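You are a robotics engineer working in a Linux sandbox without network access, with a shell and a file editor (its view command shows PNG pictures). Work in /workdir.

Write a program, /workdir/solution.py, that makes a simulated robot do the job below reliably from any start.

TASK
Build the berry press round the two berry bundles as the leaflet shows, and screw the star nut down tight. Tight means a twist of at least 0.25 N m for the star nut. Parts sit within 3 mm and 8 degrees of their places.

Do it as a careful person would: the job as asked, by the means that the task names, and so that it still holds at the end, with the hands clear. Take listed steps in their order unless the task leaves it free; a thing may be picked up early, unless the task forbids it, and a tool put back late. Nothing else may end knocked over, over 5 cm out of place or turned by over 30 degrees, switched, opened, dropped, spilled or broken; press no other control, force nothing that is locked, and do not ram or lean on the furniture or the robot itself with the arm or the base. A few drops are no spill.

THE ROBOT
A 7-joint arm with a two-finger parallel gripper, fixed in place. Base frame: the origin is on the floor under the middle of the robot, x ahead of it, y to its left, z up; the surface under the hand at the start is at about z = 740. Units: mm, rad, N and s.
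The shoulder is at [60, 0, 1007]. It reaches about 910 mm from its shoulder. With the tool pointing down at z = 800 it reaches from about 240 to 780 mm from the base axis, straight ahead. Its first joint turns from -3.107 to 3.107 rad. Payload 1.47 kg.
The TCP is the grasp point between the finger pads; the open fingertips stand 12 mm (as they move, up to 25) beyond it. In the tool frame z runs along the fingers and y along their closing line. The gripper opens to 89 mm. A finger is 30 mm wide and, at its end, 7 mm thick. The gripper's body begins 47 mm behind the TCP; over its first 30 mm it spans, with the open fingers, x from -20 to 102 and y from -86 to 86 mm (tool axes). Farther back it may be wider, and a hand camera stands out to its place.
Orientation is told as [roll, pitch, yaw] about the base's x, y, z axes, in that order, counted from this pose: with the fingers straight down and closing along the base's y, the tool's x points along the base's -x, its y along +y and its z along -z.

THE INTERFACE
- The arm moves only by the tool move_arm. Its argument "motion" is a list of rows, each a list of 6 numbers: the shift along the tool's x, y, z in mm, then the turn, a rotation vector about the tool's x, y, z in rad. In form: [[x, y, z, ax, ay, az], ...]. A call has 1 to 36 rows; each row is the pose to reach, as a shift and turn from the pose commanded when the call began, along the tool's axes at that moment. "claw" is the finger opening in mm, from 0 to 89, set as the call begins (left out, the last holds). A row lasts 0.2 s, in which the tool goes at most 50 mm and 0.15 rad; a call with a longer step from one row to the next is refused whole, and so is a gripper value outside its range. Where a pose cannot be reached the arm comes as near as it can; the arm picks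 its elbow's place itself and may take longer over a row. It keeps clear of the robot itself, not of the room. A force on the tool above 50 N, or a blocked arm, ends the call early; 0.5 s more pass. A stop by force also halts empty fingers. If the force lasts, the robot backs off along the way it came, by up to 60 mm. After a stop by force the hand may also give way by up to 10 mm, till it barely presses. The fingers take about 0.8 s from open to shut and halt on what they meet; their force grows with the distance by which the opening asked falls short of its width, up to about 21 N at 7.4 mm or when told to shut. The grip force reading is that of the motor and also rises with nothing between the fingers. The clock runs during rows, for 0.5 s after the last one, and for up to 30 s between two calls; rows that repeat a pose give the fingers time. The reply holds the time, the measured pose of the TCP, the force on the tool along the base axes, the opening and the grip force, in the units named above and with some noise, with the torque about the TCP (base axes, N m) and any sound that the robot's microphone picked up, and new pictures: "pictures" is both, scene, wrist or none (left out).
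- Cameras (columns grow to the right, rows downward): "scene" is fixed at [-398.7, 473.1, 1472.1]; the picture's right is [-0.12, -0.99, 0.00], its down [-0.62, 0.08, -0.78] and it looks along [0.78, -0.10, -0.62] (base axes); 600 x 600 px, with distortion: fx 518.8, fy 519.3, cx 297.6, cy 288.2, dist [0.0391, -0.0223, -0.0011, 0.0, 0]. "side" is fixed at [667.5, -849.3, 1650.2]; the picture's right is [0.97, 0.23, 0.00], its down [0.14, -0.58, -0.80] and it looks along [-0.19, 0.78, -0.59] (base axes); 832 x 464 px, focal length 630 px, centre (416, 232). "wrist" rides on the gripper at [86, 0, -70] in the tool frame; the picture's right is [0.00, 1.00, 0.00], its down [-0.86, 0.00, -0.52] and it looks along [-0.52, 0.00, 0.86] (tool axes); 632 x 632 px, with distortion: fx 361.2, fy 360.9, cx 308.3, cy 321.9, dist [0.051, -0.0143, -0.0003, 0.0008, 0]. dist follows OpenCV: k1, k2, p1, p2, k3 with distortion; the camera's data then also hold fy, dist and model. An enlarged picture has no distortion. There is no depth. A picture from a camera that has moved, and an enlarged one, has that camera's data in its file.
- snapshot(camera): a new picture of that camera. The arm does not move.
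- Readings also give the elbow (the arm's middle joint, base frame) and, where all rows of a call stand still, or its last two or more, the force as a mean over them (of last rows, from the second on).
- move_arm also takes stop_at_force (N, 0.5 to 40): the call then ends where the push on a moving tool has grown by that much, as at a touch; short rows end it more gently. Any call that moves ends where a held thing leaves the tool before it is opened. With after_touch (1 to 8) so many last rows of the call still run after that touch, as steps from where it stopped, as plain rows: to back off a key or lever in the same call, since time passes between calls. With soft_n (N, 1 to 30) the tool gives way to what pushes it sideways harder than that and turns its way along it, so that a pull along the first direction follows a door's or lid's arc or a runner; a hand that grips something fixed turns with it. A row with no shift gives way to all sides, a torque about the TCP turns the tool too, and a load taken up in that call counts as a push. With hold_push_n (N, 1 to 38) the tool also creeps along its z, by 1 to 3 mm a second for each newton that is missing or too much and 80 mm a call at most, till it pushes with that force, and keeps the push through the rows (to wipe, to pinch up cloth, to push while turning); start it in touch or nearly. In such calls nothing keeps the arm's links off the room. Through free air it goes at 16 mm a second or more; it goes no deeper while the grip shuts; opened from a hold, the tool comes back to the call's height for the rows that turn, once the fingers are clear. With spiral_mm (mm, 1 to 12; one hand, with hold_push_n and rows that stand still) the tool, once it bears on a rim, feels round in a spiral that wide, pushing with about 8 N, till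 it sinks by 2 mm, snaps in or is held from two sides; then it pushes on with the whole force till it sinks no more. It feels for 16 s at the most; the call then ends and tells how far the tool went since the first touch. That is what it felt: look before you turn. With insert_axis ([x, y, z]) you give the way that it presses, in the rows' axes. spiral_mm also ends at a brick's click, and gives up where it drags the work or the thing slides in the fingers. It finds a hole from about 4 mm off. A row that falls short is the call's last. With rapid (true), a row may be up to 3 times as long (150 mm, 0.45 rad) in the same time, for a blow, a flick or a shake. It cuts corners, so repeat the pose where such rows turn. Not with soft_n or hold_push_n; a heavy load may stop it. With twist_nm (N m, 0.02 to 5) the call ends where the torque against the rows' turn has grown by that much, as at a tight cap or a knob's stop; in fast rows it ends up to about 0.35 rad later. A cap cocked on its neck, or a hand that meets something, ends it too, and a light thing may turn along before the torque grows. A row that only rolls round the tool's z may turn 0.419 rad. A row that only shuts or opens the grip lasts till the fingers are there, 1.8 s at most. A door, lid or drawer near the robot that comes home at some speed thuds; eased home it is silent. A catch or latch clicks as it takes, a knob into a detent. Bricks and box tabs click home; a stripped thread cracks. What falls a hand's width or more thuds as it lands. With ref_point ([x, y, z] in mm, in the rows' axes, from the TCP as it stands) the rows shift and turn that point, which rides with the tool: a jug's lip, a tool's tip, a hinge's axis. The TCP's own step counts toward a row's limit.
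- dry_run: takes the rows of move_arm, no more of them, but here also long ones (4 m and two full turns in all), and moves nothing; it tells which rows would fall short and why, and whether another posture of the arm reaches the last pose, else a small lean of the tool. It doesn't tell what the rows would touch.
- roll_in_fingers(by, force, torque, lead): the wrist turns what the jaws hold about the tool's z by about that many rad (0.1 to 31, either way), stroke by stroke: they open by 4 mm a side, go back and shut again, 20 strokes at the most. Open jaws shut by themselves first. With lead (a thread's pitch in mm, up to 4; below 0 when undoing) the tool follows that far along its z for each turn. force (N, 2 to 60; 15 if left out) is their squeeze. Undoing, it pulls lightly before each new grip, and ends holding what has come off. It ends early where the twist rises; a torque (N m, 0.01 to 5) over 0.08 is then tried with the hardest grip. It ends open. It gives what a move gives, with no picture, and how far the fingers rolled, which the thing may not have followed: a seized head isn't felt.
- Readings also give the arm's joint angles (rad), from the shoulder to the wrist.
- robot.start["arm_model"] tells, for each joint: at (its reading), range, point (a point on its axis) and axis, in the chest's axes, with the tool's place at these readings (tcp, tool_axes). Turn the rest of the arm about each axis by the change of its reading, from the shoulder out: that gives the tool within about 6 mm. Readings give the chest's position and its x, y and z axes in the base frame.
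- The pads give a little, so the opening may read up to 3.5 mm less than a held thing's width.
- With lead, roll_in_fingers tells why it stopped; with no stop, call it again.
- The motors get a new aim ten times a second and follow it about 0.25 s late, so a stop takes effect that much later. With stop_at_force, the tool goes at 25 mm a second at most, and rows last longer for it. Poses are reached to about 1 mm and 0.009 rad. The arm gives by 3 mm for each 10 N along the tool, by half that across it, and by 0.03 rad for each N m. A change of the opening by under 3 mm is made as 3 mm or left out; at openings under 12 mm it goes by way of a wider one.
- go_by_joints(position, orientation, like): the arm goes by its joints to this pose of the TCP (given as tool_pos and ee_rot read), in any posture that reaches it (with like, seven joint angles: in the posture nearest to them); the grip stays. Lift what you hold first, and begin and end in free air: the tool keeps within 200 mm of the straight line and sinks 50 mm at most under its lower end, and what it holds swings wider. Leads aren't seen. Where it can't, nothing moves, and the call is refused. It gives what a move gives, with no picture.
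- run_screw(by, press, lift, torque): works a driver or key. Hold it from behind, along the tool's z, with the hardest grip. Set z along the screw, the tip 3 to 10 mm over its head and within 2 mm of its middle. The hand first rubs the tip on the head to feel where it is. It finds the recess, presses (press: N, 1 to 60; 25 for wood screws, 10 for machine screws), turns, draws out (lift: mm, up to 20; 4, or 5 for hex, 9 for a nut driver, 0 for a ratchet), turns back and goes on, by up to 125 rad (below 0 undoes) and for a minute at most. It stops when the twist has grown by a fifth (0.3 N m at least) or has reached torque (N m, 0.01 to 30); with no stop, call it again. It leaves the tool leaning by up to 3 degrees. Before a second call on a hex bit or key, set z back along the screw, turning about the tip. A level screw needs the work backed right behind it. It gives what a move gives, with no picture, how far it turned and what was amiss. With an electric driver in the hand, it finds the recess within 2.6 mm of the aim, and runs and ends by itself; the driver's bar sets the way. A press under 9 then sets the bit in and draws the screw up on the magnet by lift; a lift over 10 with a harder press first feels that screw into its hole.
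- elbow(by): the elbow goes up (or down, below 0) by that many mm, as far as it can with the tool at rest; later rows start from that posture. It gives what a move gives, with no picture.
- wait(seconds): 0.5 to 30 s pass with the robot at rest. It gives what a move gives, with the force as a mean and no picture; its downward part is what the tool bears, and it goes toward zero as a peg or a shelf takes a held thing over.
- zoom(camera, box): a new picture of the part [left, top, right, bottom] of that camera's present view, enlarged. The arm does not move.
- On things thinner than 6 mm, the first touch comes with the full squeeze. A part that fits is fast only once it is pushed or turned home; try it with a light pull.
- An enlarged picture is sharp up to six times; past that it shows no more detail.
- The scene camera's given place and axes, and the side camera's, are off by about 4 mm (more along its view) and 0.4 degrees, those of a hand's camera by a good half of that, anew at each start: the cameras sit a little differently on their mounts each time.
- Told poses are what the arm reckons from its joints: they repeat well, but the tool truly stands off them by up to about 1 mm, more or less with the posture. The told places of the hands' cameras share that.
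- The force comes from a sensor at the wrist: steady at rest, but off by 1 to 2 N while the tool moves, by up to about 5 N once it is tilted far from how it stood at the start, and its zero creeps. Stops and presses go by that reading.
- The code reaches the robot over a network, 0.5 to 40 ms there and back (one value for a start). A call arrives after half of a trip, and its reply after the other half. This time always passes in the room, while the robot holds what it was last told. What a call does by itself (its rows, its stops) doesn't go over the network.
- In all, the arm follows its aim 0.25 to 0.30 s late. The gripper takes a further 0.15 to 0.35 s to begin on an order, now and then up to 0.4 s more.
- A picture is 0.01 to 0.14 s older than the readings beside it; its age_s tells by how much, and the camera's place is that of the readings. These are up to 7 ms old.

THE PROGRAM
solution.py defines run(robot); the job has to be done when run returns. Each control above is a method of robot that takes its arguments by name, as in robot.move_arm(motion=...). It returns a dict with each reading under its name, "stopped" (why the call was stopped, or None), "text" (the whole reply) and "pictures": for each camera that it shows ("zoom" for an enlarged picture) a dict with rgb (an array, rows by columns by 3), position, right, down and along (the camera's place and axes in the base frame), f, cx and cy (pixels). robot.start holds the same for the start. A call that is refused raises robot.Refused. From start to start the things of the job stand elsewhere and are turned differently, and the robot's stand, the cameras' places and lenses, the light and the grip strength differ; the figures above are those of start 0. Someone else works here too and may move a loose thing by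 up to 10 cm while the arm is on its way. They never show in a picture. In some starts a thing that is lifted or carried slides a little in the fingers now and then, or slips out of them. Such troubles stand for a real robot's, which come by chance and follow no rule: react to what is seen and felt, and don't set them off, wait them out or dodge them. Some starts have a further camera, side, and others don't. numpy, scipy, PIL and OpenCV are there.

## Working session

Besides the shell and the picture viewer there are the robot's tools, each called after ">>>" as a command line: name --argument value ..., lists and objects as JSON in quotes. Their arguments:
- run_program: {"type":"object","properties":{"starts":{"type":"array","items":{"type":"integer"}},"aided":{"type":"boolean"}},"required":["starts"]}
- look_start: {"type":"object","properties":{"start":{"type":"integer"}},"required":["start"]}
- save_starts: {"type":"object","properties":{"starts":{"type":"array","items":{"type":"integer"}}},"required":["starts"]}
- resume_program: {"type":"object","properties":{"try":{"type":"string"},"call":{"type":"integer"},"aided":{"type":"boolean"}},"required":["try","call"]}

Start 0 reads:
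time: 0.0
tool_pos: [391.1, 74.7, 1118.9]
ee_rot: [0.0, 0.0, 0.002]
ft_force: [0.0, 0.0, 0.0]
moment: [0.0, 0.0, 0.0]
opening: 88.8
grasp_force: 0.0
joint angles: [1.405, -0.738, -0.742, 2.004, -0.476, 1.71, -2.405]
elbow: [67.0, -171.9, 1250.0]
chest position: [0.1, 0.2, 1007.1]
chest axes: [[1.0, -0.0002, 0.0], [0.0002, 1.0, 0.0], [0.0, 0.0, 1.0]]
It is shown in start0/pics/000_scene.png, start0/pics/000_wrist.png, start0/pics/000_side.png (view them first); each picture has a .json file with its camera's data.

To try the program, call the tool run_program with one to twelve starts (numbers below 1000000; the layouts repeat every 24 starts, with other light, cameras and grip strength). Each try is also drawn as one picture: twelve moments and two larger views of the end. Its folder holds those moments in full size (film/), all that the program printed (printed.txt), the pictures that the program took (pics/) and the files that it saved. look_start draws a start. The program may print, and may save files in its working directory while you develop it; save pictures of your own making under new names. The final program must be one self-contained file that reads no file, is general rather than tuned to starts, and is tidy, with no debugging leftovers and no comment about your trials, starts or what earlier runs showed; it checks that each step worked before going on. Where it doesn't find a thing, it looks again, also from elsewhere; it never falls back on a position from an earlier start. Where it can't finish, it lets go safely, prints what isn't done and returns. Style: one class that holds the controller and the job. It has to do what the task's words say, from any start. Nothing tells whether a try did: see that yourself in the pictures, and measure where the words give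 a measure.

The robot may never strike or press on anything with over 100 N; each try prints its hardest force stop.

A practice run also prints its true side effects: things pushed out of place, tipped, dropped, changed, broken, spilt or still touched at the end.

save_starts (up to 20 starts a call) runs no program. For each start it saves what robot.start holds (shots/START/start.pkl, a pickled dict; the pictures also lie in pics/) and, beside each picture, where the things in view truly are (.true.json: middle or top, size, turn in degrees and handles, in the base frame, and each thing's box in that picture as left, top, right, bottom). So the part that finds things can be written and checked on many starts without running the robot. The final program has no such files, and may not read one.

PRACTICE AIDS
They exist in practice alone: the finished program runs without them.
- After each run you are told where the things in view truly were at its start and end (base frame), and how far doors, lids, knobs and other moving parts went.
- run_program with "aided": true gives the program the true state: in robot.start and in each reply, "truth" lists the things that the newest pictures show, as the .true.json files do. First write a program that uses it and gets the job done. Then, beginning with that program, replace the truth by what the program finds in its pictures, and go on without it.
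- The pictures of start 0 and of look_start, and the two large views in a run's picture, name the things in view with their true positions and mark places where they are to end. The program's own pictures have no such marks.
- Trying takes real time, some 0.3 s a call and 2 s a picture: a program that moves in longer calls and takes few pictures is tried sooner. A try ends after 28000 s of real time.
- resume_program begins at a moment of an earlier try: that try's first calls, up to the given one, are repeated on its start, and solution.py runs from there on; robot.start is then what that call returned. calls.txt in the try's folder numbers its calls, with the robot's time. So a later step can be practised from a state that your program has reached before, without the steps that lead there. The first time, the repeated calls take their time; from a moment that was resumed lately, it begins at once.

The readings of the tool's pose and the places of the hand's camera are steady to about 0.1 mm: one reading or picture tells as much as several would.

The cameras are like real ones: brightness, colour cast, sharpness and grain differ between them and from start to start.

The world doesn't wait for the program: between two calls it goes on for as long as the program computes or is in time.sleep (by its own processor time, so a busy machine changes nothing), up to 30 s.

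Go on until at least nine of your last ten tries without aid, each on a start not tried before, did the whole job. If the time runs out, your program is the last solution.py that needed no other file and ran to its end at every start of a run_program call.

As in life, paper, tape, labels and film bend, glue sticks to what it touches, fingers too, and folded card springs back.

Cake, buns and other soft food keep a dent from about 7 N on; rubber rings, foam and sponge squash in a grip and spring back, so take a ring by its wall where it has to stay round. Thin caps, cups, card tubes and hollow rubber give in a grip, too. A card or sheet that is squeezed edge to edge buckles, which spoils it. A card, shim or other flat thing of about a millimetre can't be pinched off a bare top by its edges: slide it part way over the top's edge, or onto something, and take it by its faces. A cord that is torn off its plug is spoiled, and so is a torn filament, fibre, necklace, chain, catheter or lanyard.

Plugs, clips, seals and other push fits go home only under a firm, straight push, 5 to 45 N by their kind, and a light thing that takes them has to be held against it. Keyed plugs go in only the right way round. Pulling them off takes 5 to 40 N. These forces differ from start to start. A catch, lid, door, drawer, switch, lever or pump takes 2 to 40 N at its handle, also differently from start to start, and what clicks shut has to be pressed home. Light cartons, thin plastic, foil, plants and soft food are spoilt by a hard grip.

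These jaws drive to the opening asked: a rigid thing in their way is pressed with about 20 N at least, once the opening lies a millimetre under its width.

```bash
cd /workdir; ls -laR . | head -50; cat start0/pics/*.json; nproc; free -g; python3 -c "import cv2, numpy, scipy; print(cv2.__version__, numpy.__version__, scipy.__version__)"
```

```text
.:
total 16
drwxr-xr-x  4 agent agent 4096 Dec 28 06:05 .
drwxr-xr-x 22 root  root  4096 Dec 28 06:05 ..
drwxr-xr-x  2 agent agent 4096 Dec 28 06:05 pics
drwxr-xr-x  3 agent agent 4096 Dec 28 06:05 start0

./pics:
total 8
drwxr-xr-x 2 agent agent 4096 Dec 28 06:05 .
drwxr-xr-x 4 agent agent 4096 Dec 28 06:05 ..

./start0:
total 12
drwxr-xr-x 3 agent agent 4096 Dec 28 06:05 .
drwxr-xr-x 4 agent agent 4096 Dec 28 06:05 ..
drwxr-xr-x 2 agent agent 4096 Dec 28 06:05 pics

./start0/pics:
total 1608
drwxr-xr-x 2 agent agent   4096 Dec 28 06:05 .
drwxr-xr-x 3 agent agent   4096 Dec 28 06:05 ..
-rw-r--r-- 1 agent agent    274 Jan  1  1970 000_scene.json
-rw-r--r-- 1 agent agent 574506 Jan  1  1970 000_scene.png
-rw-r--r-- 1 agent agent    195 Jan  1  1970 000_side.json
-rw-r--r-- 1 agent agent 556044 Jan  1  1970 000_side.png
-rw-r--r-- 1 agent agent    270 Jan  1  1970 000_wrist.json
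-rw-r--r-- 1 agent agent 490721 Jan  1  1970 000_wrist.png
{"position": [-398.7, 473.1, 1472.1], "right": [-0.1232, -0.9924, 0.0], "down": [-0.6151, 0.0763, -0.7847], "along": [0.7788, -0.0967, -0.6198], "f": 518.8, "cx": 297.6, "cy": 288.2, "fy": 519.3, "dist": [0.0391, -0.0223, -0.0011, 0.0, 0], "model": "radial", "age_s": 0.107}{"position": [667.5, -849.3, 1650.2], "right": [0.9723, 0.2336, 0.0], "down": [0.1387, -0.577, -0.8049], "along": [-0.1881, 0.7826, -0.5934], "f": 630.4, "cx": 416.0, "cy": 232.0, "age_s": 0.082}{"position": [305.5, 74.5, 1189.3], "right": [-0.0021, 1.0, 0.0003], "down": [0.8563, 0.0016, 0.5164], "along": [0.5164, 0.0013, -0.8563], "f": 361.2, "cx": 308.3, "cy": 321.9, "fy": 360.9, "dist": [0.051, -0.0143, -0.0003, 0.0008, 0], "model": "radial", "age_s": 0.093}2
               total        used        free      shared  buff/cache   available
Mem:               3           0           3           0           0           3
Swap:              0           0           0
4.12.0 2.3.5 1.16.1
```

View /workdir/start0/pics/000_scene.png

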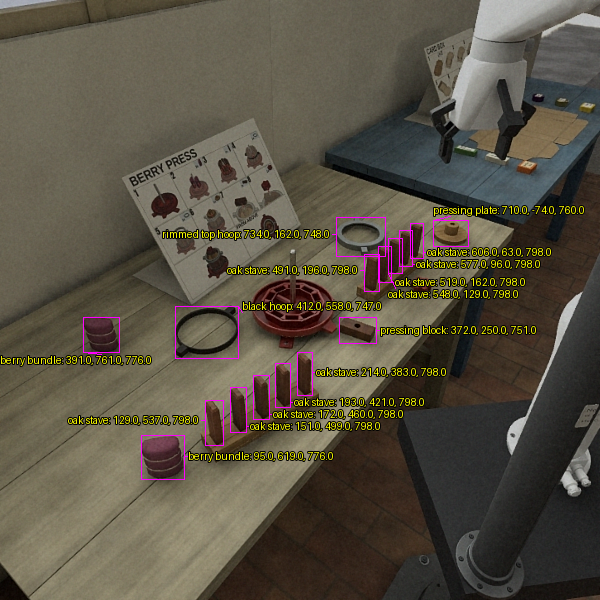

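View /workdir/start0/pics/000_wrist.png

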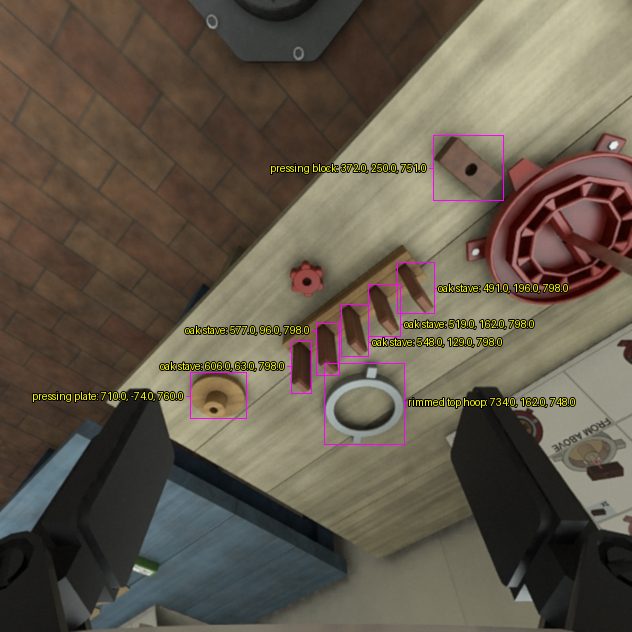

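View /workdir/start0/pics/000_side.png

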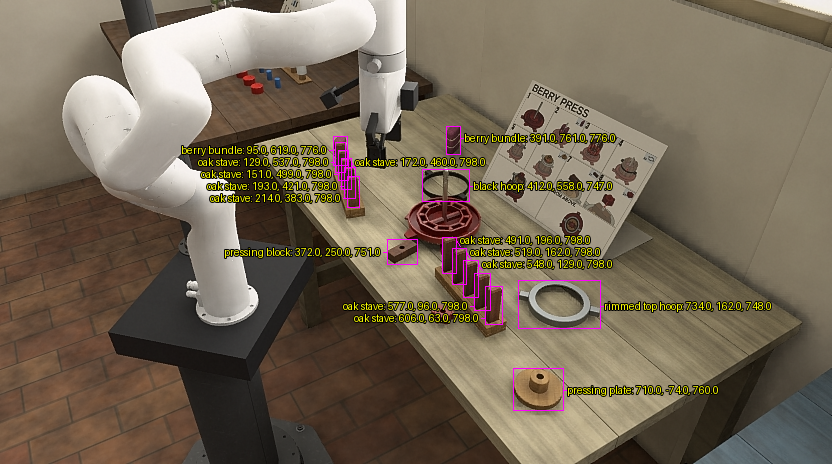

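>>> save_starts --starts '[0,1,2,3,4,5,6,7,8,9,10,11,12,13,14,15,16,17,18,19]'

```text
shots/0: start.pkl, pics/000_scene.true.json, pics/000_wrist.true.json, pics/000_side.true.json
shots/1: start.pkl, pics/000_scene.true.json, pics/000_wrist.true.json, pics/000_side.true.json
shots/2: start.pkl, pics/000_scene.true.json, pics/000_wrist.true.json, pics/000_side.true.json
shots/3: start.pkl, pics/000_scene.true.json, pics/000_wrist.true.json, pics/000_side.true.json
shots/4: start.pkl, pics/000_scene.true.json, pics/000_wrist.true.json, pics/000_side.true.json
shots/5: start.pkl, pics/000_scene.true.json, pics/000_wrist.true.json, pics/000_side.true.json
shots/6: start.pkl, pics/000_scene.true.json, pics/000_wrist.true.json, pics/000_side.true.json
shots/7: start.pkl, pics/000_scene.true.json, pics/000_wrist.true.json, pics/000_side.true.json
shots/8: start.pkl, pics/000_scene.true.json, pics/000_wrist.true.json, pics/000_side.true.json
shots/9: start.pkl, pics/000_scene.true.json, pics/000_wrist.true.json, pics/000_side.true.json
shots/10: start.pkl, pics/000_scene.true.json, pics/000_wrist.true.json, pics/000_side.true.json
shots/11: start.pkl, pics/000_scene.true.json, pics/000_wrist.true.json, pics/000_side.true.json
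shots/12: start.pkl, pics/000_scene.true.json, pics/000_wrist.true.json, pics/000_side.true.json
shots/13: start.pkl, pics/000_scene.true.json, pics/000_wrist.true.json, pics/000_side.true.json
shots/14: start.pkl, pics/000_scene.true.json, pics/000_wrist.true.json, pics/000_side.true.json
shots/15: start.pkl, pics/000_scene.true.json, pics/000_wrist.true.json, pics/000_side.true.json
shots/16: start.pkl, pics/000_scene.true.json, pics/000_wrist.true.json, pics/000_side.true.json
shots/17: start.pkl, pics/000_scene.true.json, pics/000_wrist.true.json, pics/000_side.true.json
shots/18: start.pkl, pics/000_scene.true.json, pics/000_wrist.true.json, pics/000_side.true.json
shots/19: start.pkl, pics/000_scene.true.json, pics/000_wrist.true.json, pics/000_side.true.json
```

>>> save_starts --starts '[20,21,22,23,24,25,26,27,28,29,30,31,32,33,34,35,36,37,38,39]'

```text
shots/20: start.pkl, pics/000_scene.true.json, pics/000_wrist.true.json, pics/000_side.true.json
shots/21: start.pkl, pics/000_scene.true.json, pics/000_wrist.true.json, pics/000_side.true.json
shots/22: start.pkl, pics/000_scene.true.json, pics/000_wrist.true.json, pics/000_side.true.json
shots/23: start.pkl, pics/000_scene.true.json, pics/000_wrist.true.json, pics/000_side.true.json
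shots/24: start.pkl, pics/000_scene.true.json, pics/000_wrist.true.json, pics/000_side.true.json
shots/25: start.pkl, pics/000_scene.true.json, pics/000_wrist.true.json, pics/000_side.true.json
shots/26: start.pkl, pics/000_scene.true.json, pics/000_wrist.true.json, pics/000_side.true.json
shots/27: start.pkl, pics/000_scene.true.json, pics/000_wrist.true.json, pics/000_side.true.json
shots/28: start.pkl, pics/000_scene.true.json, pics/000_wrist.true.json, pics/000_side.true.json
shots/29: start.pkl, pics/000_scene.true.json, pics/000_wrist.true.json, pics/000_side.true.json
shots/30: start.pkl, pics/000_scene.true.json, pics/000_wrist.true.json, pics/000_side.true.json
shots/31: start.pkl, pics/000_scene.true.json, pics/000_wrist.true.json, pics/000_side.true.json
shots/32: start.pkl, pics/000_scene.true.json, pics/000_wrist.true.json, pics/000_side.true.json
shots/33: start.pkl, pics/000_scene.true.json, pics/000_wrist.true.json, pics/000_side.true.json
shots/34: start.pkl, pics/000_scene.true.json, pics/000_wrist.true.json, pics/000_side.true.json
shots/35: start.pkl, pics/000_scene.true.json, pics/000_wrist.true.json, pics/000_side.true.json
shots/36: start.pkl, pics/000_scene.true.json, pics/000_wrist.true.json, pics/000_side.true.json
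shots/37: start.pkl, pics/000_scene.true.json, pics/000_wrist.true.json, pics/000_side.true.json
shots/38: start.pkl, pics/000_scene.true.json, pics/000_wrist.true.json, pics/000_side.true.json
shots/39: start.pkl, pics/000_scene.true.json, pics/000_wrist.true.json, pics/000_side.true.json
```

```bash
cd /workdir; ls shots/0 shots/0/pics; cat shots/0/pics/000_scene.true.json | python3 -m json.tool --compact; echo; cat shots/0/pics/000_wrist.true.json; python3 -c "
import pickle
s=pickle.load(open('shots/0/start.pkl','rb'))
for k,v in s.items():
    if k=='pictures':
        for c,p in v.items(): print(c,{a:(b if a!='rgb' else b.shape) for a,b in p.items()})
    else: print(k,v)
"
```

```text
shots/0:
pics
start.pkl

shots/0/pics:
000_scene.json
000_scene.png
000_scene.true.json
000_side.json
000_side.png
000_side.true.json
000_wrist.json
000_wrist.png
000_wrist.true.json
{"time_s":0.0,"things":[{"name":"berry bundle","centre":[391.0,761.0,776.0],"size":[30.0,56.0,72.0],"yaw":166.0,"tilt":0,"foot_top_z":[740.0,812.0],"box":[83,317,119,352]},{"name":"berry bundle","centre":[95.0,619.0,776.0],"size":[30.0,56.0,72.0],"yaw":-177.0,"tilt":0,"foot_top_z":[740.0,812.0],"box":[141,435,184,479]},{"name":"oak stave","centre":[129.0,537.0,798.0],"size":[12.0,24.0,100.0],"yaw":-61.0,"tilt":0,"foot_top_z":[748.0,848.0],"box":[205,400,223,445]},{"name":"oak stave","centre":[151.0,499.0,798.0],"size":[12.0,24.0,100.0],"yaw":-61.0,"tilt":0,"foot_top_z":[748.0,848.0],"box":[230,387,246,432]},{"name":"oak stave","centre":[172.0,460.0,798.0],"size":[12.0,24.0,100.0],"yaw":-61.0,"tilt":0,"foot_top_z":[748.0,848.0],"box":[253,375,269,419]},{"name":"oak stave","centre":[193.0,421.0,798.0],"size":[12.0,24.0,100.0],"yaw":-61.0,"tilt":0,"foot_top_z":[748.0,848.0],"box":[275,363,290,407]},{"name":"oak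 stave","centre":[214.0,383.0,798.0],"size":[12.0,24.0,100.0],"yaw":-61.0,"tilt":0,"foot_top_z":[748.0,848.0],"box":[297,352,312,395]},{"name":"oak stave","centre":[491.0,196.0,798.0],"size":[12.0,24.0,100.0],"yaw":-49.0,"tilt":0,"foot_top_z":[748.0,848.0],"box":[364,254,379,291]},{"name":"oak stave","centre":[519.0,162.0,798.0],"size":[12.0,24.0,100.0],"yaw":-49.0,"tilt":0,"foot_top_z":[748.0,848.0],"box":[378,246,391,282]},{"name":"oak stave","centre":[548.0,129.0,798.0],"size":[12.0,24.0,100.0],"yaw":-49.0,"tilt":0,"foot_top_z":[748.0,848.0],"box":[388,238,402,273]},{"name":"oak stave","centre":[577.0,96.0,798.0],"size":[12.0,24.0,100.0],"yaw":-49.0,"tilt":0,"foot_top_z":[748.0,848.0],"box":[399,230,412,266]},{"name":"oak stave","centre":[606.0,63.0,798.0],"size":[12.0,24.0,100.0],"yaw":-49.0,"tilt":0,"foot_top_z":[748.0,848.0],"box":[410,223,423,258]},{"name":"black hoop","centre":[412.0,558.0,747.0],"size":[168.0,127.0,14.0],"yaw":-41.0,"tilt":0,"foot_top_z":[740.0,754.0],"box":[175,306,238,358]},{"name":"rimmed top hoop","centre":[734.0,162.0,748.0],"size":[168.0,127.0,17.0],"yaw":175.0,"tilt":0,"foot_top_z":[740.0,757.0],"box":[336,217,385,256]},{"name":"pressing plate","centre":[710.0,-74.0,760.0],"size":[87.0,87.0,40.0],"yaw":98.0,"tilt":0,"foot_top_z":[740.0,780.0],"box":[433,220,468,246]},{"name":"pressing block","centre":[372.0,250.0,751.0],"size":[70.0,28.0,22.0],"yaw":55.0,"tilt":0,"foot_top_z":[740.0,762.0],"box":[339,317,376,343]}]}

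{"time_s": 0.0, "things": [{"name": "berry bundle", "centre": [391.0, 761.0, 776.0], "size": [30.0, 56.0, 72.0], "yaw": 166.0, "tilt": 0, "foot_top_z": [740.0, 812.0]}, {"name": "berry bundle", "centre": [95.0, 619.0, 776.0], "size": [30.0, 56.0, 72.0], "yaw": -177.0, "tilt": 0, "foot_top_z": [740.0, 812.0]}, {"name": "oak stave", "centre": [129.0, 537.0, 798.0], "size": [12.0, 24.0, 100.0], "yaw": -61.0, "tilt": 0, "foot_top_z": [748.0, 848.0]}, {"name": "oak stave", "centre": [151.0, 499.0, 798.0], "size": [12.0, 24.0, 100.0], "yaw": -61.0, "tilt": 0, "foot_top_z": [748.0, 848.0]}, {"name": "oak stave", "centre": [172.0, 460.0, 798.0], "size": [12.0, 24.0, 100.0], "yaw": -61.0, "tilt": 0, "foot_top_z": [748.0, 848.0]}, {"name": "oak stave", "centre": [193.0, 421.0, 798.0], "size": [12.0, 24.0, 100.0], "yaw": -61.0, "tilt": 0, "foot_top_z": [748.0, 848.0]}, {"name": "oak stave", "centre": [214.0, 383.0, 798.0], "size": [12.0, 24.0, 100.0], "yaw": -61.0, "tilt": 0, "foot_top_z": [748.0, 848.0]}, {"name": "oak stave", "centre": [491.0, 196.0, 798.0], "size": [12.0, 24.0, 100.0], "yaw": -49.0, "tilt": 0, "foot_top_z": [748.0, 848.0], "box": [397, 262, 434, 313]}, {"name": "oak stave", "centre": [519.0, 162.0, 798.0], "size": [12.0, 24.0, 100.0], "yaw": -49.0, "tilt": 0, "foot_top_z": [748.0, 848.0], "box": [368, 284, 400, 336]}, {"name": "oak stave", "centre": [548.0, 129.0, 798.0], "size": [12.0, 24.0, 100.0], "yaw": -49.0, "tilt": 0, "foot_top_z": [748.0, 848.0], "box": [341, 304, 368, 356]}, {"name": "oak stave", "centre": [577.0, 96.0, 798.0], "size": [12.0, 24.0, 100.0], "yaw": -49.0, "tilt": 0, "foot_top_z": [748.0, 848.0], "box": [316, 323, 339, 375]}, {"name": "oak stave", "centre": [606.0, 63.0, 798.0], "size": [12.0, 24.0, 100.0], "yaw": -49.0, "tilt": 0, "foot_top_z":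 [748.0, 848.0], "box": [291, 341, 311, 393]}, {"name": "black hoop", "centre": [412.0, 558.0, 747.0], "size": [168.0, 127.0, 14.0], "yaw": -41.0, "tilt": 0, "foot_top_z": [740.0, 754.0]}, {"name": "rimmed top hoop", "centre": [734.0, 162.0, 748.0], "size": [168.0, 127.0, 17.0], "yaw": 175.0, "tilt": 0, "foot_top_z": [740.0, 757.0], "box": [324, 363, 404, 444]}, {"name": "pressing plate", "centre": [710.0, -74.0, 760.0], "size": [87.0, 87.0, 40.0], "yaw": 98.0, "tilt": 0, "foot_top_z": [740.0, 780.0], "box": [190, 372, 246, 418]}, {"name": "pressing block", "centre": [372.0, 250.0, 751.0], "size": [70.0, 28.0, 22.0], "yaw": 55.0, "tilt": 0, "foot_top_z": [740.0, 762.0], "box": [433, 135, 503, 200]}]}stopped None
text time: 0.0
tool_pos: [391.1, 74.7, 1118.9]
ee_rot: [0.0, 0.0, 0.002]
ft_force: [0.0, 0.0, 0.0]
moment: [0.0, 0.0, 0.0]
opening: 88.8
grasp_force: 0.0
joint angles: [1.405, -0.738, -0.742, 2.004, -0.476, 1.71, -2.405]
elbow: [67.0, -171.9, 1250.0]
chest position: [0.1, 0.2, 1007.1]
chest axes: [[1.0, -0.0002, 0.0], [0.0002, 1.0, 0.0], [0.0, 0.0, 1.0]]
time 0.0
tool_pos [391.1, 74.7, 1118.9]
ee_rot [0.0, 0.0, 0.002]
ft_force [0.0, 0.0, 0.0]
moment [0.0, 0.0, 0.0]
opening 88.8
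grasp_force 0.0
joint angles [1.405, -0.738, -0.742, 2.004, -0.476, 1.71, -2.405]
elbow [67.0, -171.9, 1250.0]
chest position [0.1, 0.2, 1007.1]
chest axes [[1.0, -0.0002, 0.0], [0.0002, 1.0, 0.0], [0.0, 0.0, 1.0]]
scene {'position': array([-398.7,  473.1, 1472.1]), 'right': array([-0.1232, -0.9924,  0.    ]), 'down': array([-0.6151,  0.0763, -0.7847]), 'along': array([ 0.7788, -0.0967, -0.6198]), 'f': 518.8, 'cx': 297.6, 'cy': 288.2, 'fy': 519.3, 'dist': array([ 0.0391, -0.0223, -0.0011,  0.    ,  0.    ]), 'model': 'radial', 'age_s': 0.107, 'rgb': (600, 600, 3)}
wrist {'position': array([ 305.5,   74.5, 1189.3]), 'right': array([-2.1e-03,  1.0e+00,  3.0e-04]), 'down': array([0.8563, 0.0016, 0.5164]), 'along': array([ 0.5164,  0.0013, -0.8563]), 'f': 361.2, 'cx': 308.3, 'cy': 321.9, 'fy': 360.9, 'dist': array([ 0.051 , -0.0143, -0.0003,  0.0008,  0.    ]), 'model': 'radial', 'age_s': 0.093, 'rgb': (632, 632, 3)}
side {'position': array([ 667.5, -849.3, 1650.2]), 'right': array([0.9723, 0.2336, 0.    ]), 'down': array([ 0.1387, -0.577 , -0.8049]), 'along': array([-0.1881,  0.7826, -0.5934]), 'f': 630.4, 'cx': 416.0, 'cy': 232.0, 'age_s': 0.082, 'rgb': (464, 832, 3)}
arm_model {'at': [1.40569, -0.7381, -0.74176, 2.00416, -0.4763, 1.7106, -2.40489], 'range': [[-3.05433, 3.05433], [-2.02458, 2.05949], [-3.05433, 3.05433], [-0.05236, 3.15905], [-3.05433, 3.05433], [-1.65806, 3.10669], [-3.05433, 3.05433]], 'point': [[60.0, 0.0, 0.0], [60.0, 0.0, 0.0], [27.6, -194.5, 216.7], [67.3, -172.1, 242.8], [335.0, 23.3, 358.8], [335.0, 23.3, 358.8], [391.2, 74.5, 261.8]], 'axis': [[0.0, 0.0, 1.0], [-0.9864, 0.1643, 0.0], [-0.1106, -0.6638, 0.7397], [-0.6452, 0.6141, 0.4546], [0.7325, 0.6662, 0.1397], [-0.6729, 0.7397, 0.0007], [-0.0002, 0.0007, -1.0]], 'slides': [False, False, False,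 False, False, False, False], 'tcp': [391.2, 74.6, 112.0], 'tool_axes': [[-1.0, -0.0014, 0.0002], [-0.0014, 1.0, 0.0007], [-0.0002, 0.0007, -1.0]]}
```

```bash
cd /workdir; mkdir -p dev; cat > dev/mont.py <<'E'
import pickle,numpy as np,cv2,sys
def load(i): return pickle.load(open(f'/workdir/shots/{i}/start.pkl','rb'))
for name,rng in (('a',range(0,12)),('b',range(12,24))):
    ims=[]
    for i in rng:
        s=load(i); im=s['pictures']['scene']['rgb'][:,:,::-1].copy()
        im=cv2.resize(im,(500,500))
        cv2.putText(im,str(i),(5,25),0,1,(0,255,255),2); ims.append(im)
    cv2.imwrite(f'dev/m_{name}.png',np.vstack([np.hstack(ims[k:k+4]) for k in range(0,12,4)]))
for i in range(40):
    s=load(i); print(i,s['tool_pos'],s['ee_rot'],s['opening'],s['chest position'],{c:(p['rgb'].shape,round(p['f']),np.round(p['position'])) for c,p in s['pictures'].items()})
E
python3 dev/mont.py
cat > solution.py <<'E'
import numpy as np, cv2
def run(robot):
    print([m for m in dir(robot) if not m.startswith('_')])
    r=robot.zoom(camera='scene',box=[115,115,305,305])
    print(r['text']); print({k:v for k,v in r['pictures']['zoom'].items() if k!='rgb'}, r['pictures']['zoom']['rgb'].shape)
    robot.zoom(camera='side',box=[480,75,680,275])
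    robot.zoom(camera='side',box=[390,160,490,260])
    robot.zoom(camera='scene',box=[245,245,350,350])
    robot.zoom(camera='wrist',box=[452,120,632,300])
E
```

```text
0 [391.1, 74.7, 1118.9] [0.0, 0.0, 0.002] 88.8 [0.1, 0.2, 1007.1] {'scene': ((600, 600, 3), 519, array([-399.,  473., 1472.])), 'wrist': ((632, 632, 3), 361, array([ 306.,   74., 1189.])), 'side': ((464, 832, 3), 630, array([ 668., -849., 1650.]))}
1 [433.6, 42.7, 1130.6] [0.0, 0.0, -0.002] 88.8 [-0.0, 0.1, 1006.9] {'scene': ((600, 600, 3), 520, array([-434.,  571., 1446.])), 'wrist': ((632, 632, 3), 361, array([ 348.,   43., 1201.])), 'side': ((464, 832, 3), 536, array([ 856., -487., 1446.]))}
2 [409.7, -48.6, 1091.0] [0.0, -0.002, 0.0] 88.8 [0.1, 0.0, 1007.1] {'scene': ((600, 600, 3), 604, array([-167.,  757., 1443.])), 'wrist': ((632, 632, 3), 361, array([ 324.,  -49., 1161.])), 'side': ((464, 832, 3), 532, array([ 836., -470., 1443.]))}
3 [398.4, 235.8, 1134.9] [0.0, 0.0, -0.002] 88.9 [0.0, 0.1, 1007.1] {'scene': ((600, 600, 3), 616, array([ 763., -470., 1480.])), 'wrist': ((632, 632, 3), 361, array([ 313.,  236., 1205.])), 'side': ((464, 832, 3), 637, array([-475.,  569., 1839.]))}
4 [282.4, 331.0, 1092.7] [0.0, 0.0, 0.0] 88.8 [-0.1, 0.2, 1006.9] {'scene': ((600, 600, 3), 570, array([-366.,  606., 1574.])), 'wrist': ((632, 632, 3), 361, array([ 197.,  331., 1163.])), 'side': ((464, 832, 3), 604, array([ 360., -498., 1574.]))}
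5 [388.1, -55.2, 1071.2] [0.0, 0.0, 0.0] 88.8 [0.1, 0.1, 1007.0] {'scene': ((600, 600, 3), 602, array([  -2.,  493., 1777.])), 'wrist': ((632, 632, 3), 361, array([ 302.,  -55., 1141.])), 'side': ((464, 832, 3), 482, array([ 500., -368., 1777.]))}
6 [363.1, 326.8, 1110.0] [0.0, 0.0, 0.0] 88.8 [-0.1, -0.1, 1007.1] {'scene': ((600, 600, 3), 536, array([ 575., -353., 1693.])), 'wrist': ((632, 632, 3), 361, array([ 278.,  327., 1180.])), 'side': ((464, 832, 3), 637, array([ 653., -822., 2273.]))}
7 [467.0, 258.9, 1118.6] [0.0, 0.0, 0.0] 88.8 [-0.2, -0.1, 1007.0] {'scene': ((600, 600, 3), 608, array([ 840., -421., 1473.])), 'wrist': ((632, 632, 3), 361, array([ 381.,  259., 1189.])), 'side': ((464, 832, 3), 514, array([-329.,  417., 1484.]))}
8 [363.0, 147.8, 1096.8] [0.0, 0.0, 0.0] 88.8 [-0.1, -0.0, 1007.0] {'scene': ((600, 600, 3), 509, array([ 466., -529., 1580.])), 'wrist': ((632, 632, 3), 361, array([ 277.,  148., 1167.])), 'side': ((464, 832, 3), 478, array([-191.,  731., 1580.]))}
9 [128.9, 366.5, 1128.1] [0.0, 0.0, 0.0] 88.7 [0.1, 0.1, 1007.1] {'scene': ((600, 600, 3), 557, array([ 533., -535., 1582.])), 'wrist': ((632, 632, 3), 361, array([  43.,  366., 1198.])), 'side': ((464, 832, 3), 637, array([  576., -1100.,  2073.]))}
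10 [379.9, 96.7, 1079.3] [0.0, -0.002, -0.004] 88.9 [-0.1, 0.1, 1006.9] {'scene': ((600, 600, 3), 820, array([-584.,  678., 1630.])), 'wrist': ((632, 632, 3), 361, array([ 294.,   97., 1149.])), 'side': ((464, 832, 3), 473, array([ 804., -680., 1488.]))}
11 [322.0, 371.4, 1142.8] [0.0, 0.0, 0.0] 88.8 [0.0, 0.0, 1007.0] {'scene': ((600, 600, 3), 554, array([ 696., -472., 1642.])), 'wrist': ((632, 632, 3), 361, array([ 236.,  372., 1213.])), 'side': ((464, 832, 3), 569, array([-305.,  292., 1458.]))}
12 [400.8, 259.8, 1107.1] [0.001, 0.0, 0.0] 89.0 [0.0, 0.0, 1006.9] {'scene': ((600, 600, 3), 536, array([ 778., -414., 1646.])), 'wrist': ((632, 632, 3), 361, array([ 315.,  260., 1177.])), 'side': ((464, 832, 3), 637, array([ 472., -982., 2172.]))}
13 [378.8, 99.1, 1138.5] [0.0, 0.0, 0.0] 88.7 [0.1, -0.1, 1006.8] {'scene': ((600, 600, 3), 687, array([-210.,  679., 1699.])), 'wrist': ((632, 632, 3), 361, array([ 294.,   99., 1209.])), 'side': ((464, 832, 3), 524, array([ 635., -559., 1493.]))}
14 [390.3, 364.5, 1058.8] [0.0, 0.0, 0.0] 88.8 [0.1, 0.0, 1007.0] {'scene': ((600, 600, 3), 655, array([ 448., -430., 1758.])), 'wrist': ((632, 632, 3), 361, array([ 304.,  365., 1129.])), 'side': ((464, 832, 3), 522, array([-312.,  460., 1586.]))}
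15 [413.5, 338.2, 1069.3] [0.0, 0.0, -0.003] 88.9 [0.2, -0.0, 1007.0] {'scene': ((600, 600, 3), 826, array([  82., -908., 1848.])), 'wrist': ((632, 632, 3), 361, array([ 328.,  339., 1140.])), 'side': ((464, 832, 3), 439, array([ 567.,  630., 1626.]))}
16 [465.8, 244.2, 1068.0] [-0.002, 0.0, 0.0] 88.8 [-0.0, -0.1, 1007.0] {'scene': ((600, 600, 3), 572, array([ 642., -586., 1568.])), 'wrist': ((632, 632, 3), 361, array([ 380.,  245., 1138.])), 'side': ((464, 832, 3), 637, array([-660.,  377., 1775.]))}
17 [389.7, -43.8, 1081.4] [0.0, 0.0, -0.001] 88.8 [0.2, 0.0, 1006.9] {'scene': ((600, 600, 3), 605, array([ 853., -330., 1507.])), 'wrist': ((632, 632, 3), 361, array([ 304.,  -43., 1152.])), 'side': ((464, 832, 3), 637, array([-217.,  456., 1986.]))}
18 [386.8, 64.4, 1086.3] [0.0, -0.001, 0.0] 88.8 [0.1, -0.1, 1006.9] {'scene': ((600, 600, 3), 573, array([ 719., -257., 1826.])), 'wrist': ((632, 632, 3), 361, array([ 301.,   64., 1157.])), 'side': ((464, 832, 3), 637, array([-570.,  553., 1943.]))}
19 [116.4, 490.4, 1128.7] [0.0, 0.0, 0.0] 88.9 [-0.0, -0.1, 1007.1] {'scene': ((600, 600, 3), 767, array([ 801., -692., 1865.])), 'wrist': ((632, 632, 3), 361, array([  31.,  491., 1199.])), 'side': ((464, 832, 3), 428, array([1124.,  -87., 1626.]))}
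20 [366.5, 119.6, 1100.6] [0.002, 0.0, -0.002] 88.8 [0.1, 0.0, 1007.0] {'scene': ((600, 600, 3), 681, array([-338.,  571., 1491.])), 'wrist': ((632, 632, 3), 361, array([ 280.,  119., 1170.])), 'side': ((464, 832, 3), 483, array([ 806., -428., 1491.]))}
21 [168.0, 365.4, 1057.3] [0.0, 0.0, 0.0] 88.8 [-0.1, 0.2, 1007.2] {'scene': ((600, 600, 3), 532, array([ 499., -431., 1557.])), 'wrist': ((632, 632, 3), 361, array([  82.,  365., 1127.])), 'side': ((464, 832, 3), 637, array([ 628., -988., 2042.]))}
22 [53.3, 452.5, 1131.7] [0.0, 0.0, 0.0] 88.8 [0.2, -0.1, 1006.9] {'scene': ((600, 600, 3), 598, array([ 590., -507., 1557.])), 'wrist': ((632, 632, 3), 361, array([ -33.,  453., 1202.])), 'side': ((464, 832, 3), 637, array([  762., -1231.,  1790.]))}
23 [409.3, 342.6, 1067.7] [0.0, 0.0, 0.0] 88.7 [0.0, 0.1, 1007.1] {'scene': ((600, 600, 3), 598, array([-207.,  521., 1518.])), 'wrist': ((632, 632, 3), 361, array([ 324.,  343., 1138.])), 'side': ((464, 832, 3), 637, array([ 837., -654., 1875.]))}
24 [326.0, 407.4, 1129.6] [0.002, 0.0, -0.004] 88.9 [-0.1, -0.1, 1006.9] {'scene': ((600, 600, 3), 514, array([-339.,  397., 1577.])), 'wrist': ((632, 632, 3), 361, array([ 240.,  408., 1200.])), 'side': ((464, 832, 3), 388, array([ 618., -319., 1737.]))}
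25 [373.5, 110.3, 1140.7] [-0.002, 0.002, 0.002] 88.8 [0.1, 0.0, 1007.1] {'scene': ((600, 600, 3), 513, array([-322.,  384., 1654.])), 'wrist': ((632, 632, 3), 361, array([ 288.,  110., 1211.])), 'side': ((464, 832, 3), 637, array([-875.,  438., 2157.]))}
26 [388.7, 340.1, 1114.4] [0.0, 0.0, 0.0] 89.0 [0.0, -0.1, 1007.1] {'scene': ((600, 600, 3), 675, array([ 486., -298., 1730.])), 'wrist': ((632, 632, 3), 361, array([ 303.,  340., 1185.])), 'side': ((464, 832, 3), 637, array([ 509., -729., 2343.]))}
27 [380.3, 70.7, 1070.1] [-0.002, 0.0, 0.002] 88.9 [-0.1, -0.2, 1006.8] {'scene': ((600, 600, 3), 826, array([-625.,  380., 1713.])), 'wrist': ((632, 632, 3), 361, array([ 295.,   70., 1140.])), 'side': ((464, 832, 3), 605, array([ 910., -380., 1988.]))}
28 [117.4, 424.1, 1099.5] [0.0, 0.0, 0.0] 88.9 [0.2, 0.0, 1007.0] {'scene': ((600, 600, 3), 603, array([ 477., -284., 1772.])), 'wrist': ((632, 632, 3), 361, array([  32.,  424., 1170.])), 'side': ((464, 832, 3), 637, array([ 611., -987., 2130.]))}
29 [154.2, 504.3, 1068.9] [0.0, 0.0, 0.0] 88.7 [0.1, -0.1, 1007.1] {'scene': ((600, 600, 3), 625, array([ 946., -507., 1497.])), 'wrist': ((632, 632, 3), 361, array([  68.,  504., 1139.])), 'side': ((464, 832, 3), 637, array([ 660., -927., 2264.]))}
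30 [471.9, 249.9, 1100.2] [0.0, 0.0, 0.0] 88.8 [-0.0, 0.2, 1007.1] {'scene': ((600, 600, 3), 542, array([ 556., -376., 1676.])), 'wrist': ((632, 632, 3), 361, array([ 386.,  250., 1171.])), 'side': ((464, 832, 3), 557, array([-121.,  401., 1676.]))}
31 [37.8, 502.4, 1091.8] [0.002, 0.0, -0.002] 88.7 [0.1, -0.1, 1007.1] {'scene': ((600, 600, 3), 727, array([-354.,  279., 1477.])), 'wrist': ((632, 632, 3), 361, array([ -48.,  503., 1162.])), 'side': ((464, 832, 3), 637, array([ 853., -908., 2085.]))}
32 [178.7, 426.6, 1068.0] [0.0, 0.0, 0.0] 88.8 [-0.1, 0.1, 1006.9] {'scene': ((600, 600, 3), 526, array([ 509., -478., 1633.])), 'wrist': ((632, 632, 3), 361, array([  93.,  427., 1138.])), 'side': ((464, 832, 3), 637, array([ 571., -875., 2285.]))}
33 [170.4, 356.2, 1159.5] [0.0, 0.0, 0.0] 88.8 [-0.2, -0.1, 1007.0] {'scene': ((600, 600, 3), 554, array([ 556., -376., 1725.])), 'wrist': ((632, 632, 3), 361, array([  85.,  356., 1230.])), 'side': ((464, 832, 3), 637, array([ 618., -816., 2330.]))}
34 [441.4, 86.5, 1057.3] [0.0, 0.0, 0.0] 89.0 [-0.1, 0.1, 1007.0] {'scene': ((600, 600, 3), 551, array([ 335.,  886., 1672.])), 'wrist': ((632, 632, 3), 361, array([ 356.,   87., 1128.])), 'side': ((464, 832, 3), 627, array([ 739., -819., 1913.]))}
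35 [370.1, -4.6, 1108.2] [-0.002, 0.002, -0.002] 88.9 [-0.0, 0.1, 1007.1] {'scene': ((600, 600, 3), 613, array([ 780., -308., 1745.])), 'wrist': ((632, 632, 3), 361, array([ 284.,   -4., 1178.])), 'side': ((464, 832, 3), 524, array([-205.,  406., 1565.]))}
36 [91.5, 515.8, 1107.0] [0.0, 0.0, -0.002] 88.8 [0.2, -0.0, 1006.8] {'scene': ((600, 600, 3), 770, array([ 803., -724., 1848.])), 'wrist': ((632, 632, 3), 361, array([   6.,  516., 1177.])), 'side': ((464, 832, 3), 525, array([1372., -230., 1907.]))}
37 [301.1, 365.7, 1071.3] [0.0, -0.002, 0.0] 88.9 [-0.1, 0.0, 1007.0] {'scene': ((600, 600, 3), 794, array([ 740., -567., 1991.])), 'wrist': ((632, 632, 3), 361, array([ 215.,  366., 1141.])), 'side': ((464, 832, 3), 637, array([-429.,  694., 1991.]))}
38 [399.6, 127.1, 1150.5] [0.0, 0.0, 0.0] 88.7 [0.1, 0.2, 1006.8] {'scene': ((600, 600, 3), 557, array([ 601., -641., 1510.])), 'wrist': ((632, 632, 3), 361, array([ 314.,  127., 1221.])), 'side': ((464, 832, 3), 489, array([-231.,  613., 1590.]))}
39 [478.8, 73.4, 1080.2] [0.0, 0.0, -0.002] 88.8 [0.0, 0.0, 1007.0] {'scene': ((600, 600, 3), 826, array([ 220., -874., 1933.])), 'wrist': ((632, 632, 3), 361, array([ 393.,   74., 1150.])), 'side': ((464, 832, 3), 637, array([ 143.,  734., 1933.]))}
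```

>>> run_program --starts '[0]' --aided true

```text
start 0: the program ran to its end; ended at 0 s after 5 calls; force stops 0; side effects: none; picture: runs/003_start0/film.png
truly, at the start (base frame, mm): berry bundle middle [391.0, 761.0, 776.0], turned 166.0 degrees; berry bundle middle [95.0, 619.0, 776.0], turned -177.0 degrees; oak stave middle [129.0, 537.0, 798.0], turned -61.0 degrees; oak stave middle [151.0, 499.0, 798.0], turned -61.0 degrees; oak stave middle [172.0, 460.0, 798.0], turned -61.0 degrees; oak stave middle [193.0, 421.0, 798.0], turned -61.0 degrees; oak stave middle [214.0, 383.0, 798.0], turned -61.0 degrees; oak stave middle [491.0, 196.0, 798.0], turned -49.0 degrees; oak stave middle [519.0, 162.0, 798.0], turned -49.0 degrees; oak stave middle [548.0, 129.0, 798.0], turned -49.0 degrees; oak stave middle [577.0, 96.0, 798.0], turned -49.0 degrees; oak stave middle [606.0, 63.0, 798.0], turned -49.0 degrees; black hoop middle [412.0, 558.0, 747.0], turned -41.0 degrees; rimmed top hoop middle [734.0, 162.0, 748.0], turned 175.0 degrees; pressing plate middle [710.0, -74.0, 760.0], turned 98.0 degrees; pressing block middle [372.0, 250.0, 751.0], turned 55.0 degrees
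truly, at the end (base frame, mm): berry bundle middle [391.0, 761.0, 776.0], turned 166.0 degrees; berry bundle middle [95.0, 619.0, 776.0], turned -177.0 degrees; oak stave middle [129.0, 537.0, 798.0], turned -61.0 degrees; oak stave middle [151.0, 499.0, 798.0], turned -61.0 degrees; oak stave middle [172.0, 460.0, 798.0], turned -61.0 degrees; oak stave middle [193.0, 421.0, 798.0], turned -61.0 degrees; oak stave middle [214.0, 383.0, 798.0], turned -61.0 degrees; oak stave middle [491.0, 196.0, 798.0], turned -49.0 degrees; oak stave middle [519.0, 162.0, 798.0], turned -49.0 degrees; oak stave middle [548.0, 129.0, 798.0], turned -49.0 degrees; oak stave middle [577.0, 96.0, 798.0], turned -49.0 degrees; oak stave middle [606.0, 63.0, 798.0], turned -49.0 degrees; black hoop middle [412.0, 558.0, 747.0], turned -41.0 degrees; rimmed top hoop middle [734.0, 162.0, 748.0], turned 175.0 degrees; pressing plate middle [710.0, -74.0, 760.0], turned 98.0 degrees; pressing block middle [372.0, 250.0, 751.0], turned 55.0 degrees
['Refused', 'start']
3.17 times; it has an f, cx and cy of its own
{'position': array([-398.7,  473.1, 1472.1]), 'right': array([-0.1232, -0.9924,  0.    ]), 'down': array([-0.6151,  0.0763, -0.7847]), 'along': array([ 0.7788, -0.0967, -0.6198]), 'f': 1645.1, 'cx': 576.4, 'cy': 546.3, 'age_s': 0.086} (600, 600, 3)
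```

View /workdir/dev/m_a.png

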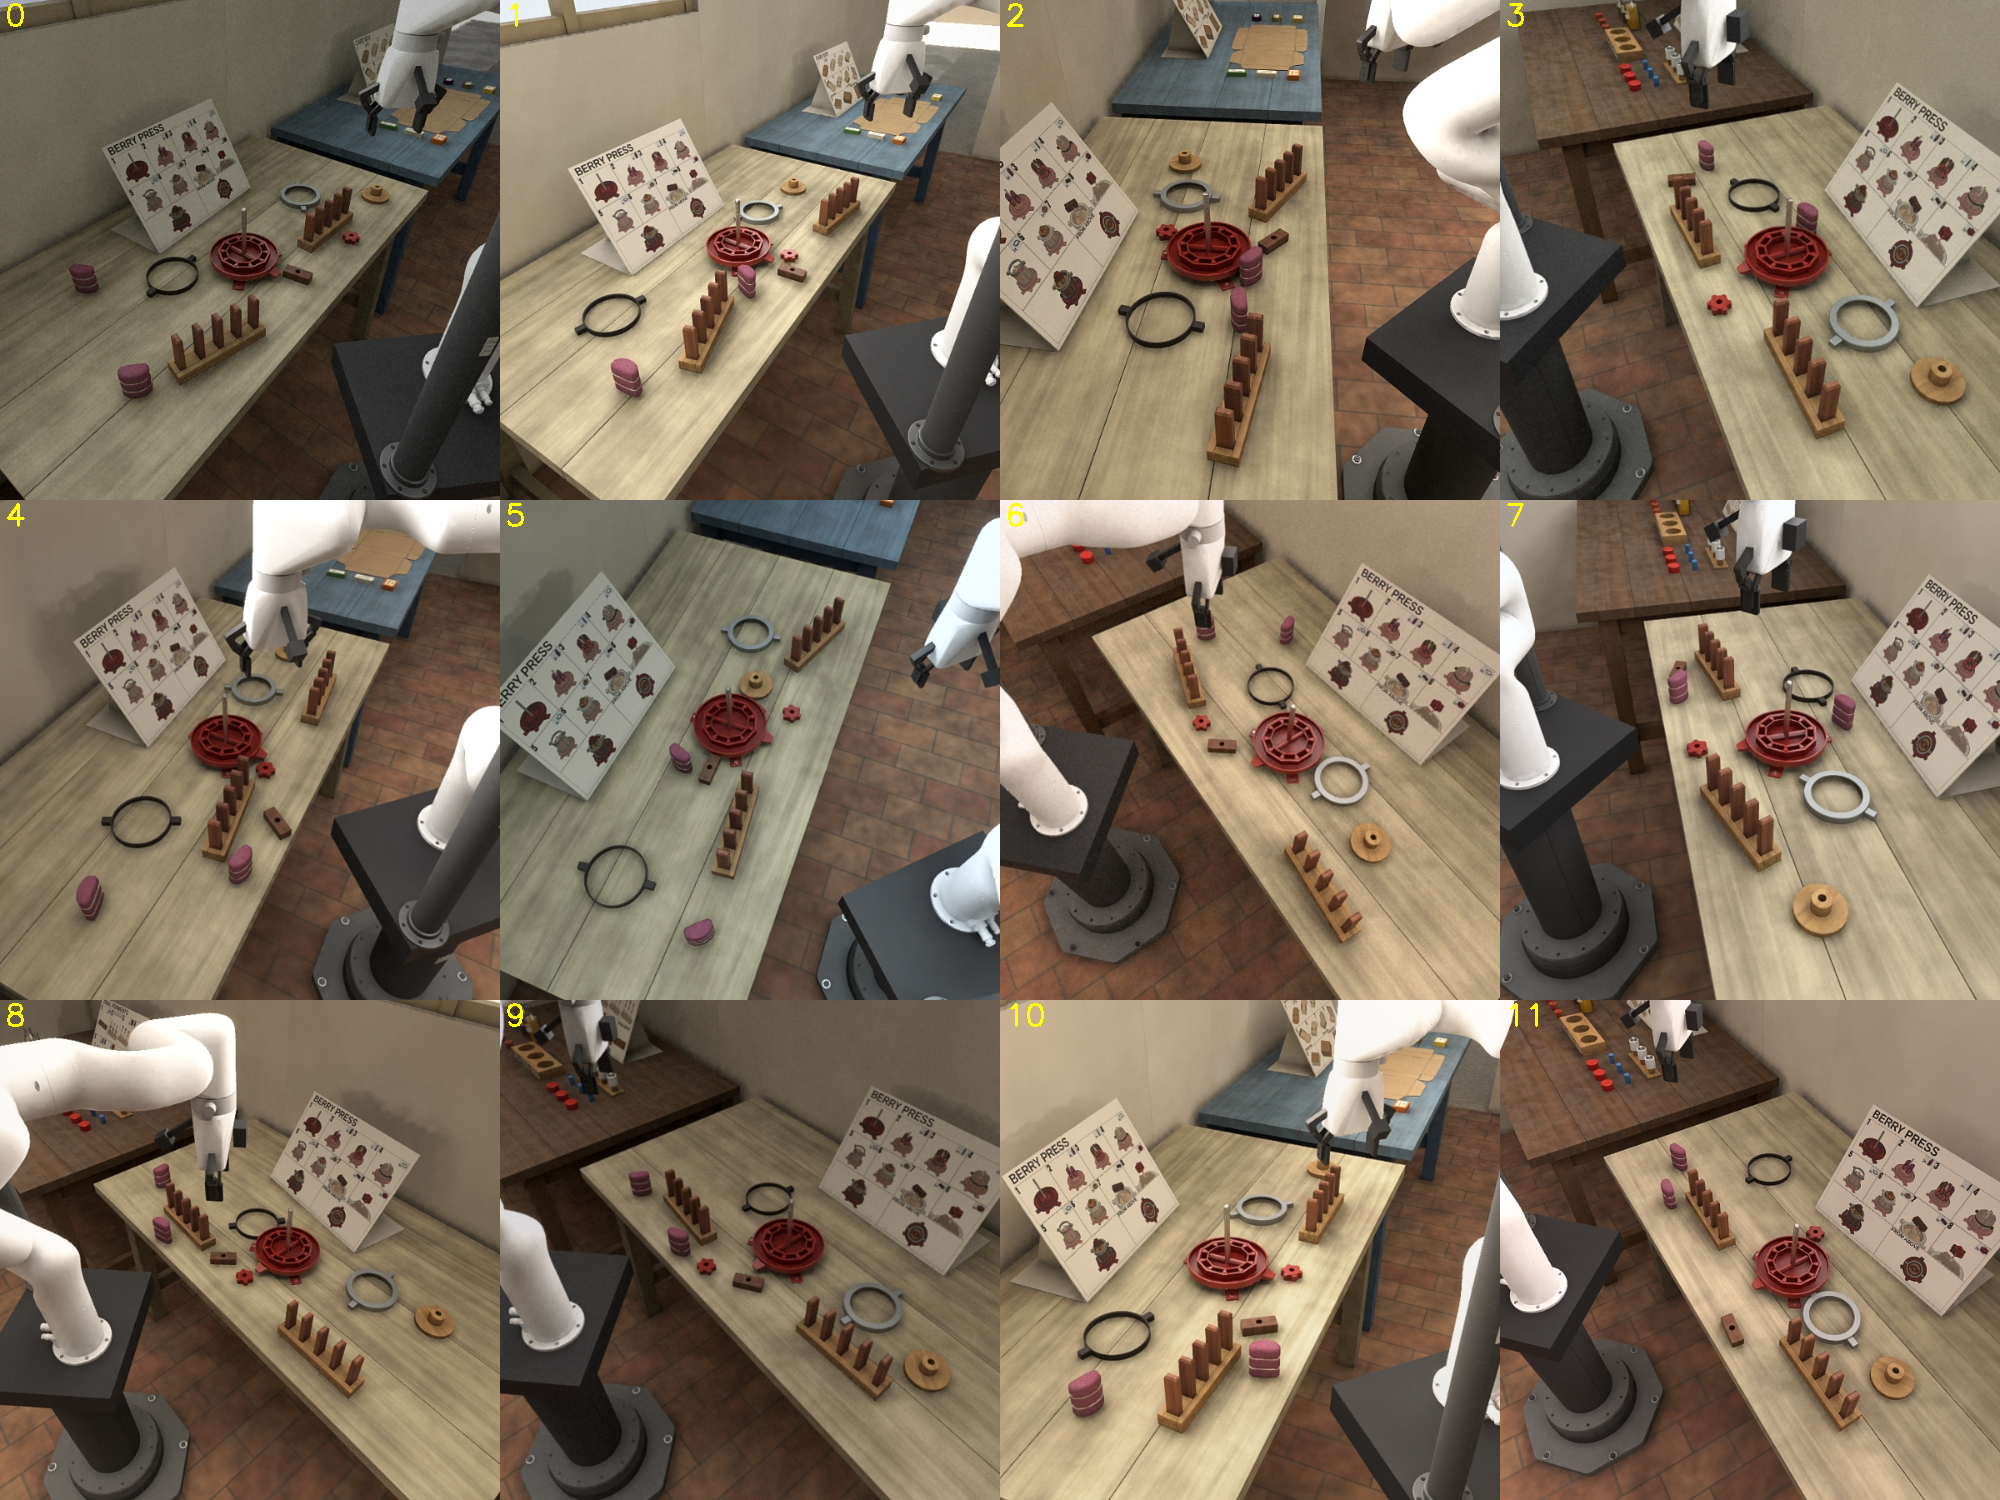

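```bash
cd /workdir; ls -R runs | head -60; cat runs/003_start0/calls.txt
```

```text
runs:
003_start0

runs/003_start0:
calls.txt
film
film.png
pics
printed.txt
solution.py

runs/003_start0/film:
00_0s.png
01_0s.png
02_0s.png
03_0s.png
04_0s.png
05_0s.png
06_0s.png
07_0s.png
08_0s.png
09_0s.png
10_0s.png
11_0s.png

runs/003_start0/pics:
000_scene.json
000_scene.png
000_side.json
000_side.png
000_wrist.json
000_wrist.png
001_zoom.json
001_zoom.png
002_zoom.json
002_zoom.png
003_zoom.json
003_zoom.png
004_zoom.json
004_zoom.png
005_zoom.json
005_zoom.png
1 0.1 s zoom
2 0.1 s zoom
3 0.2 s zoom
4 0.2 s zoom
5 0.3 s zoom
```

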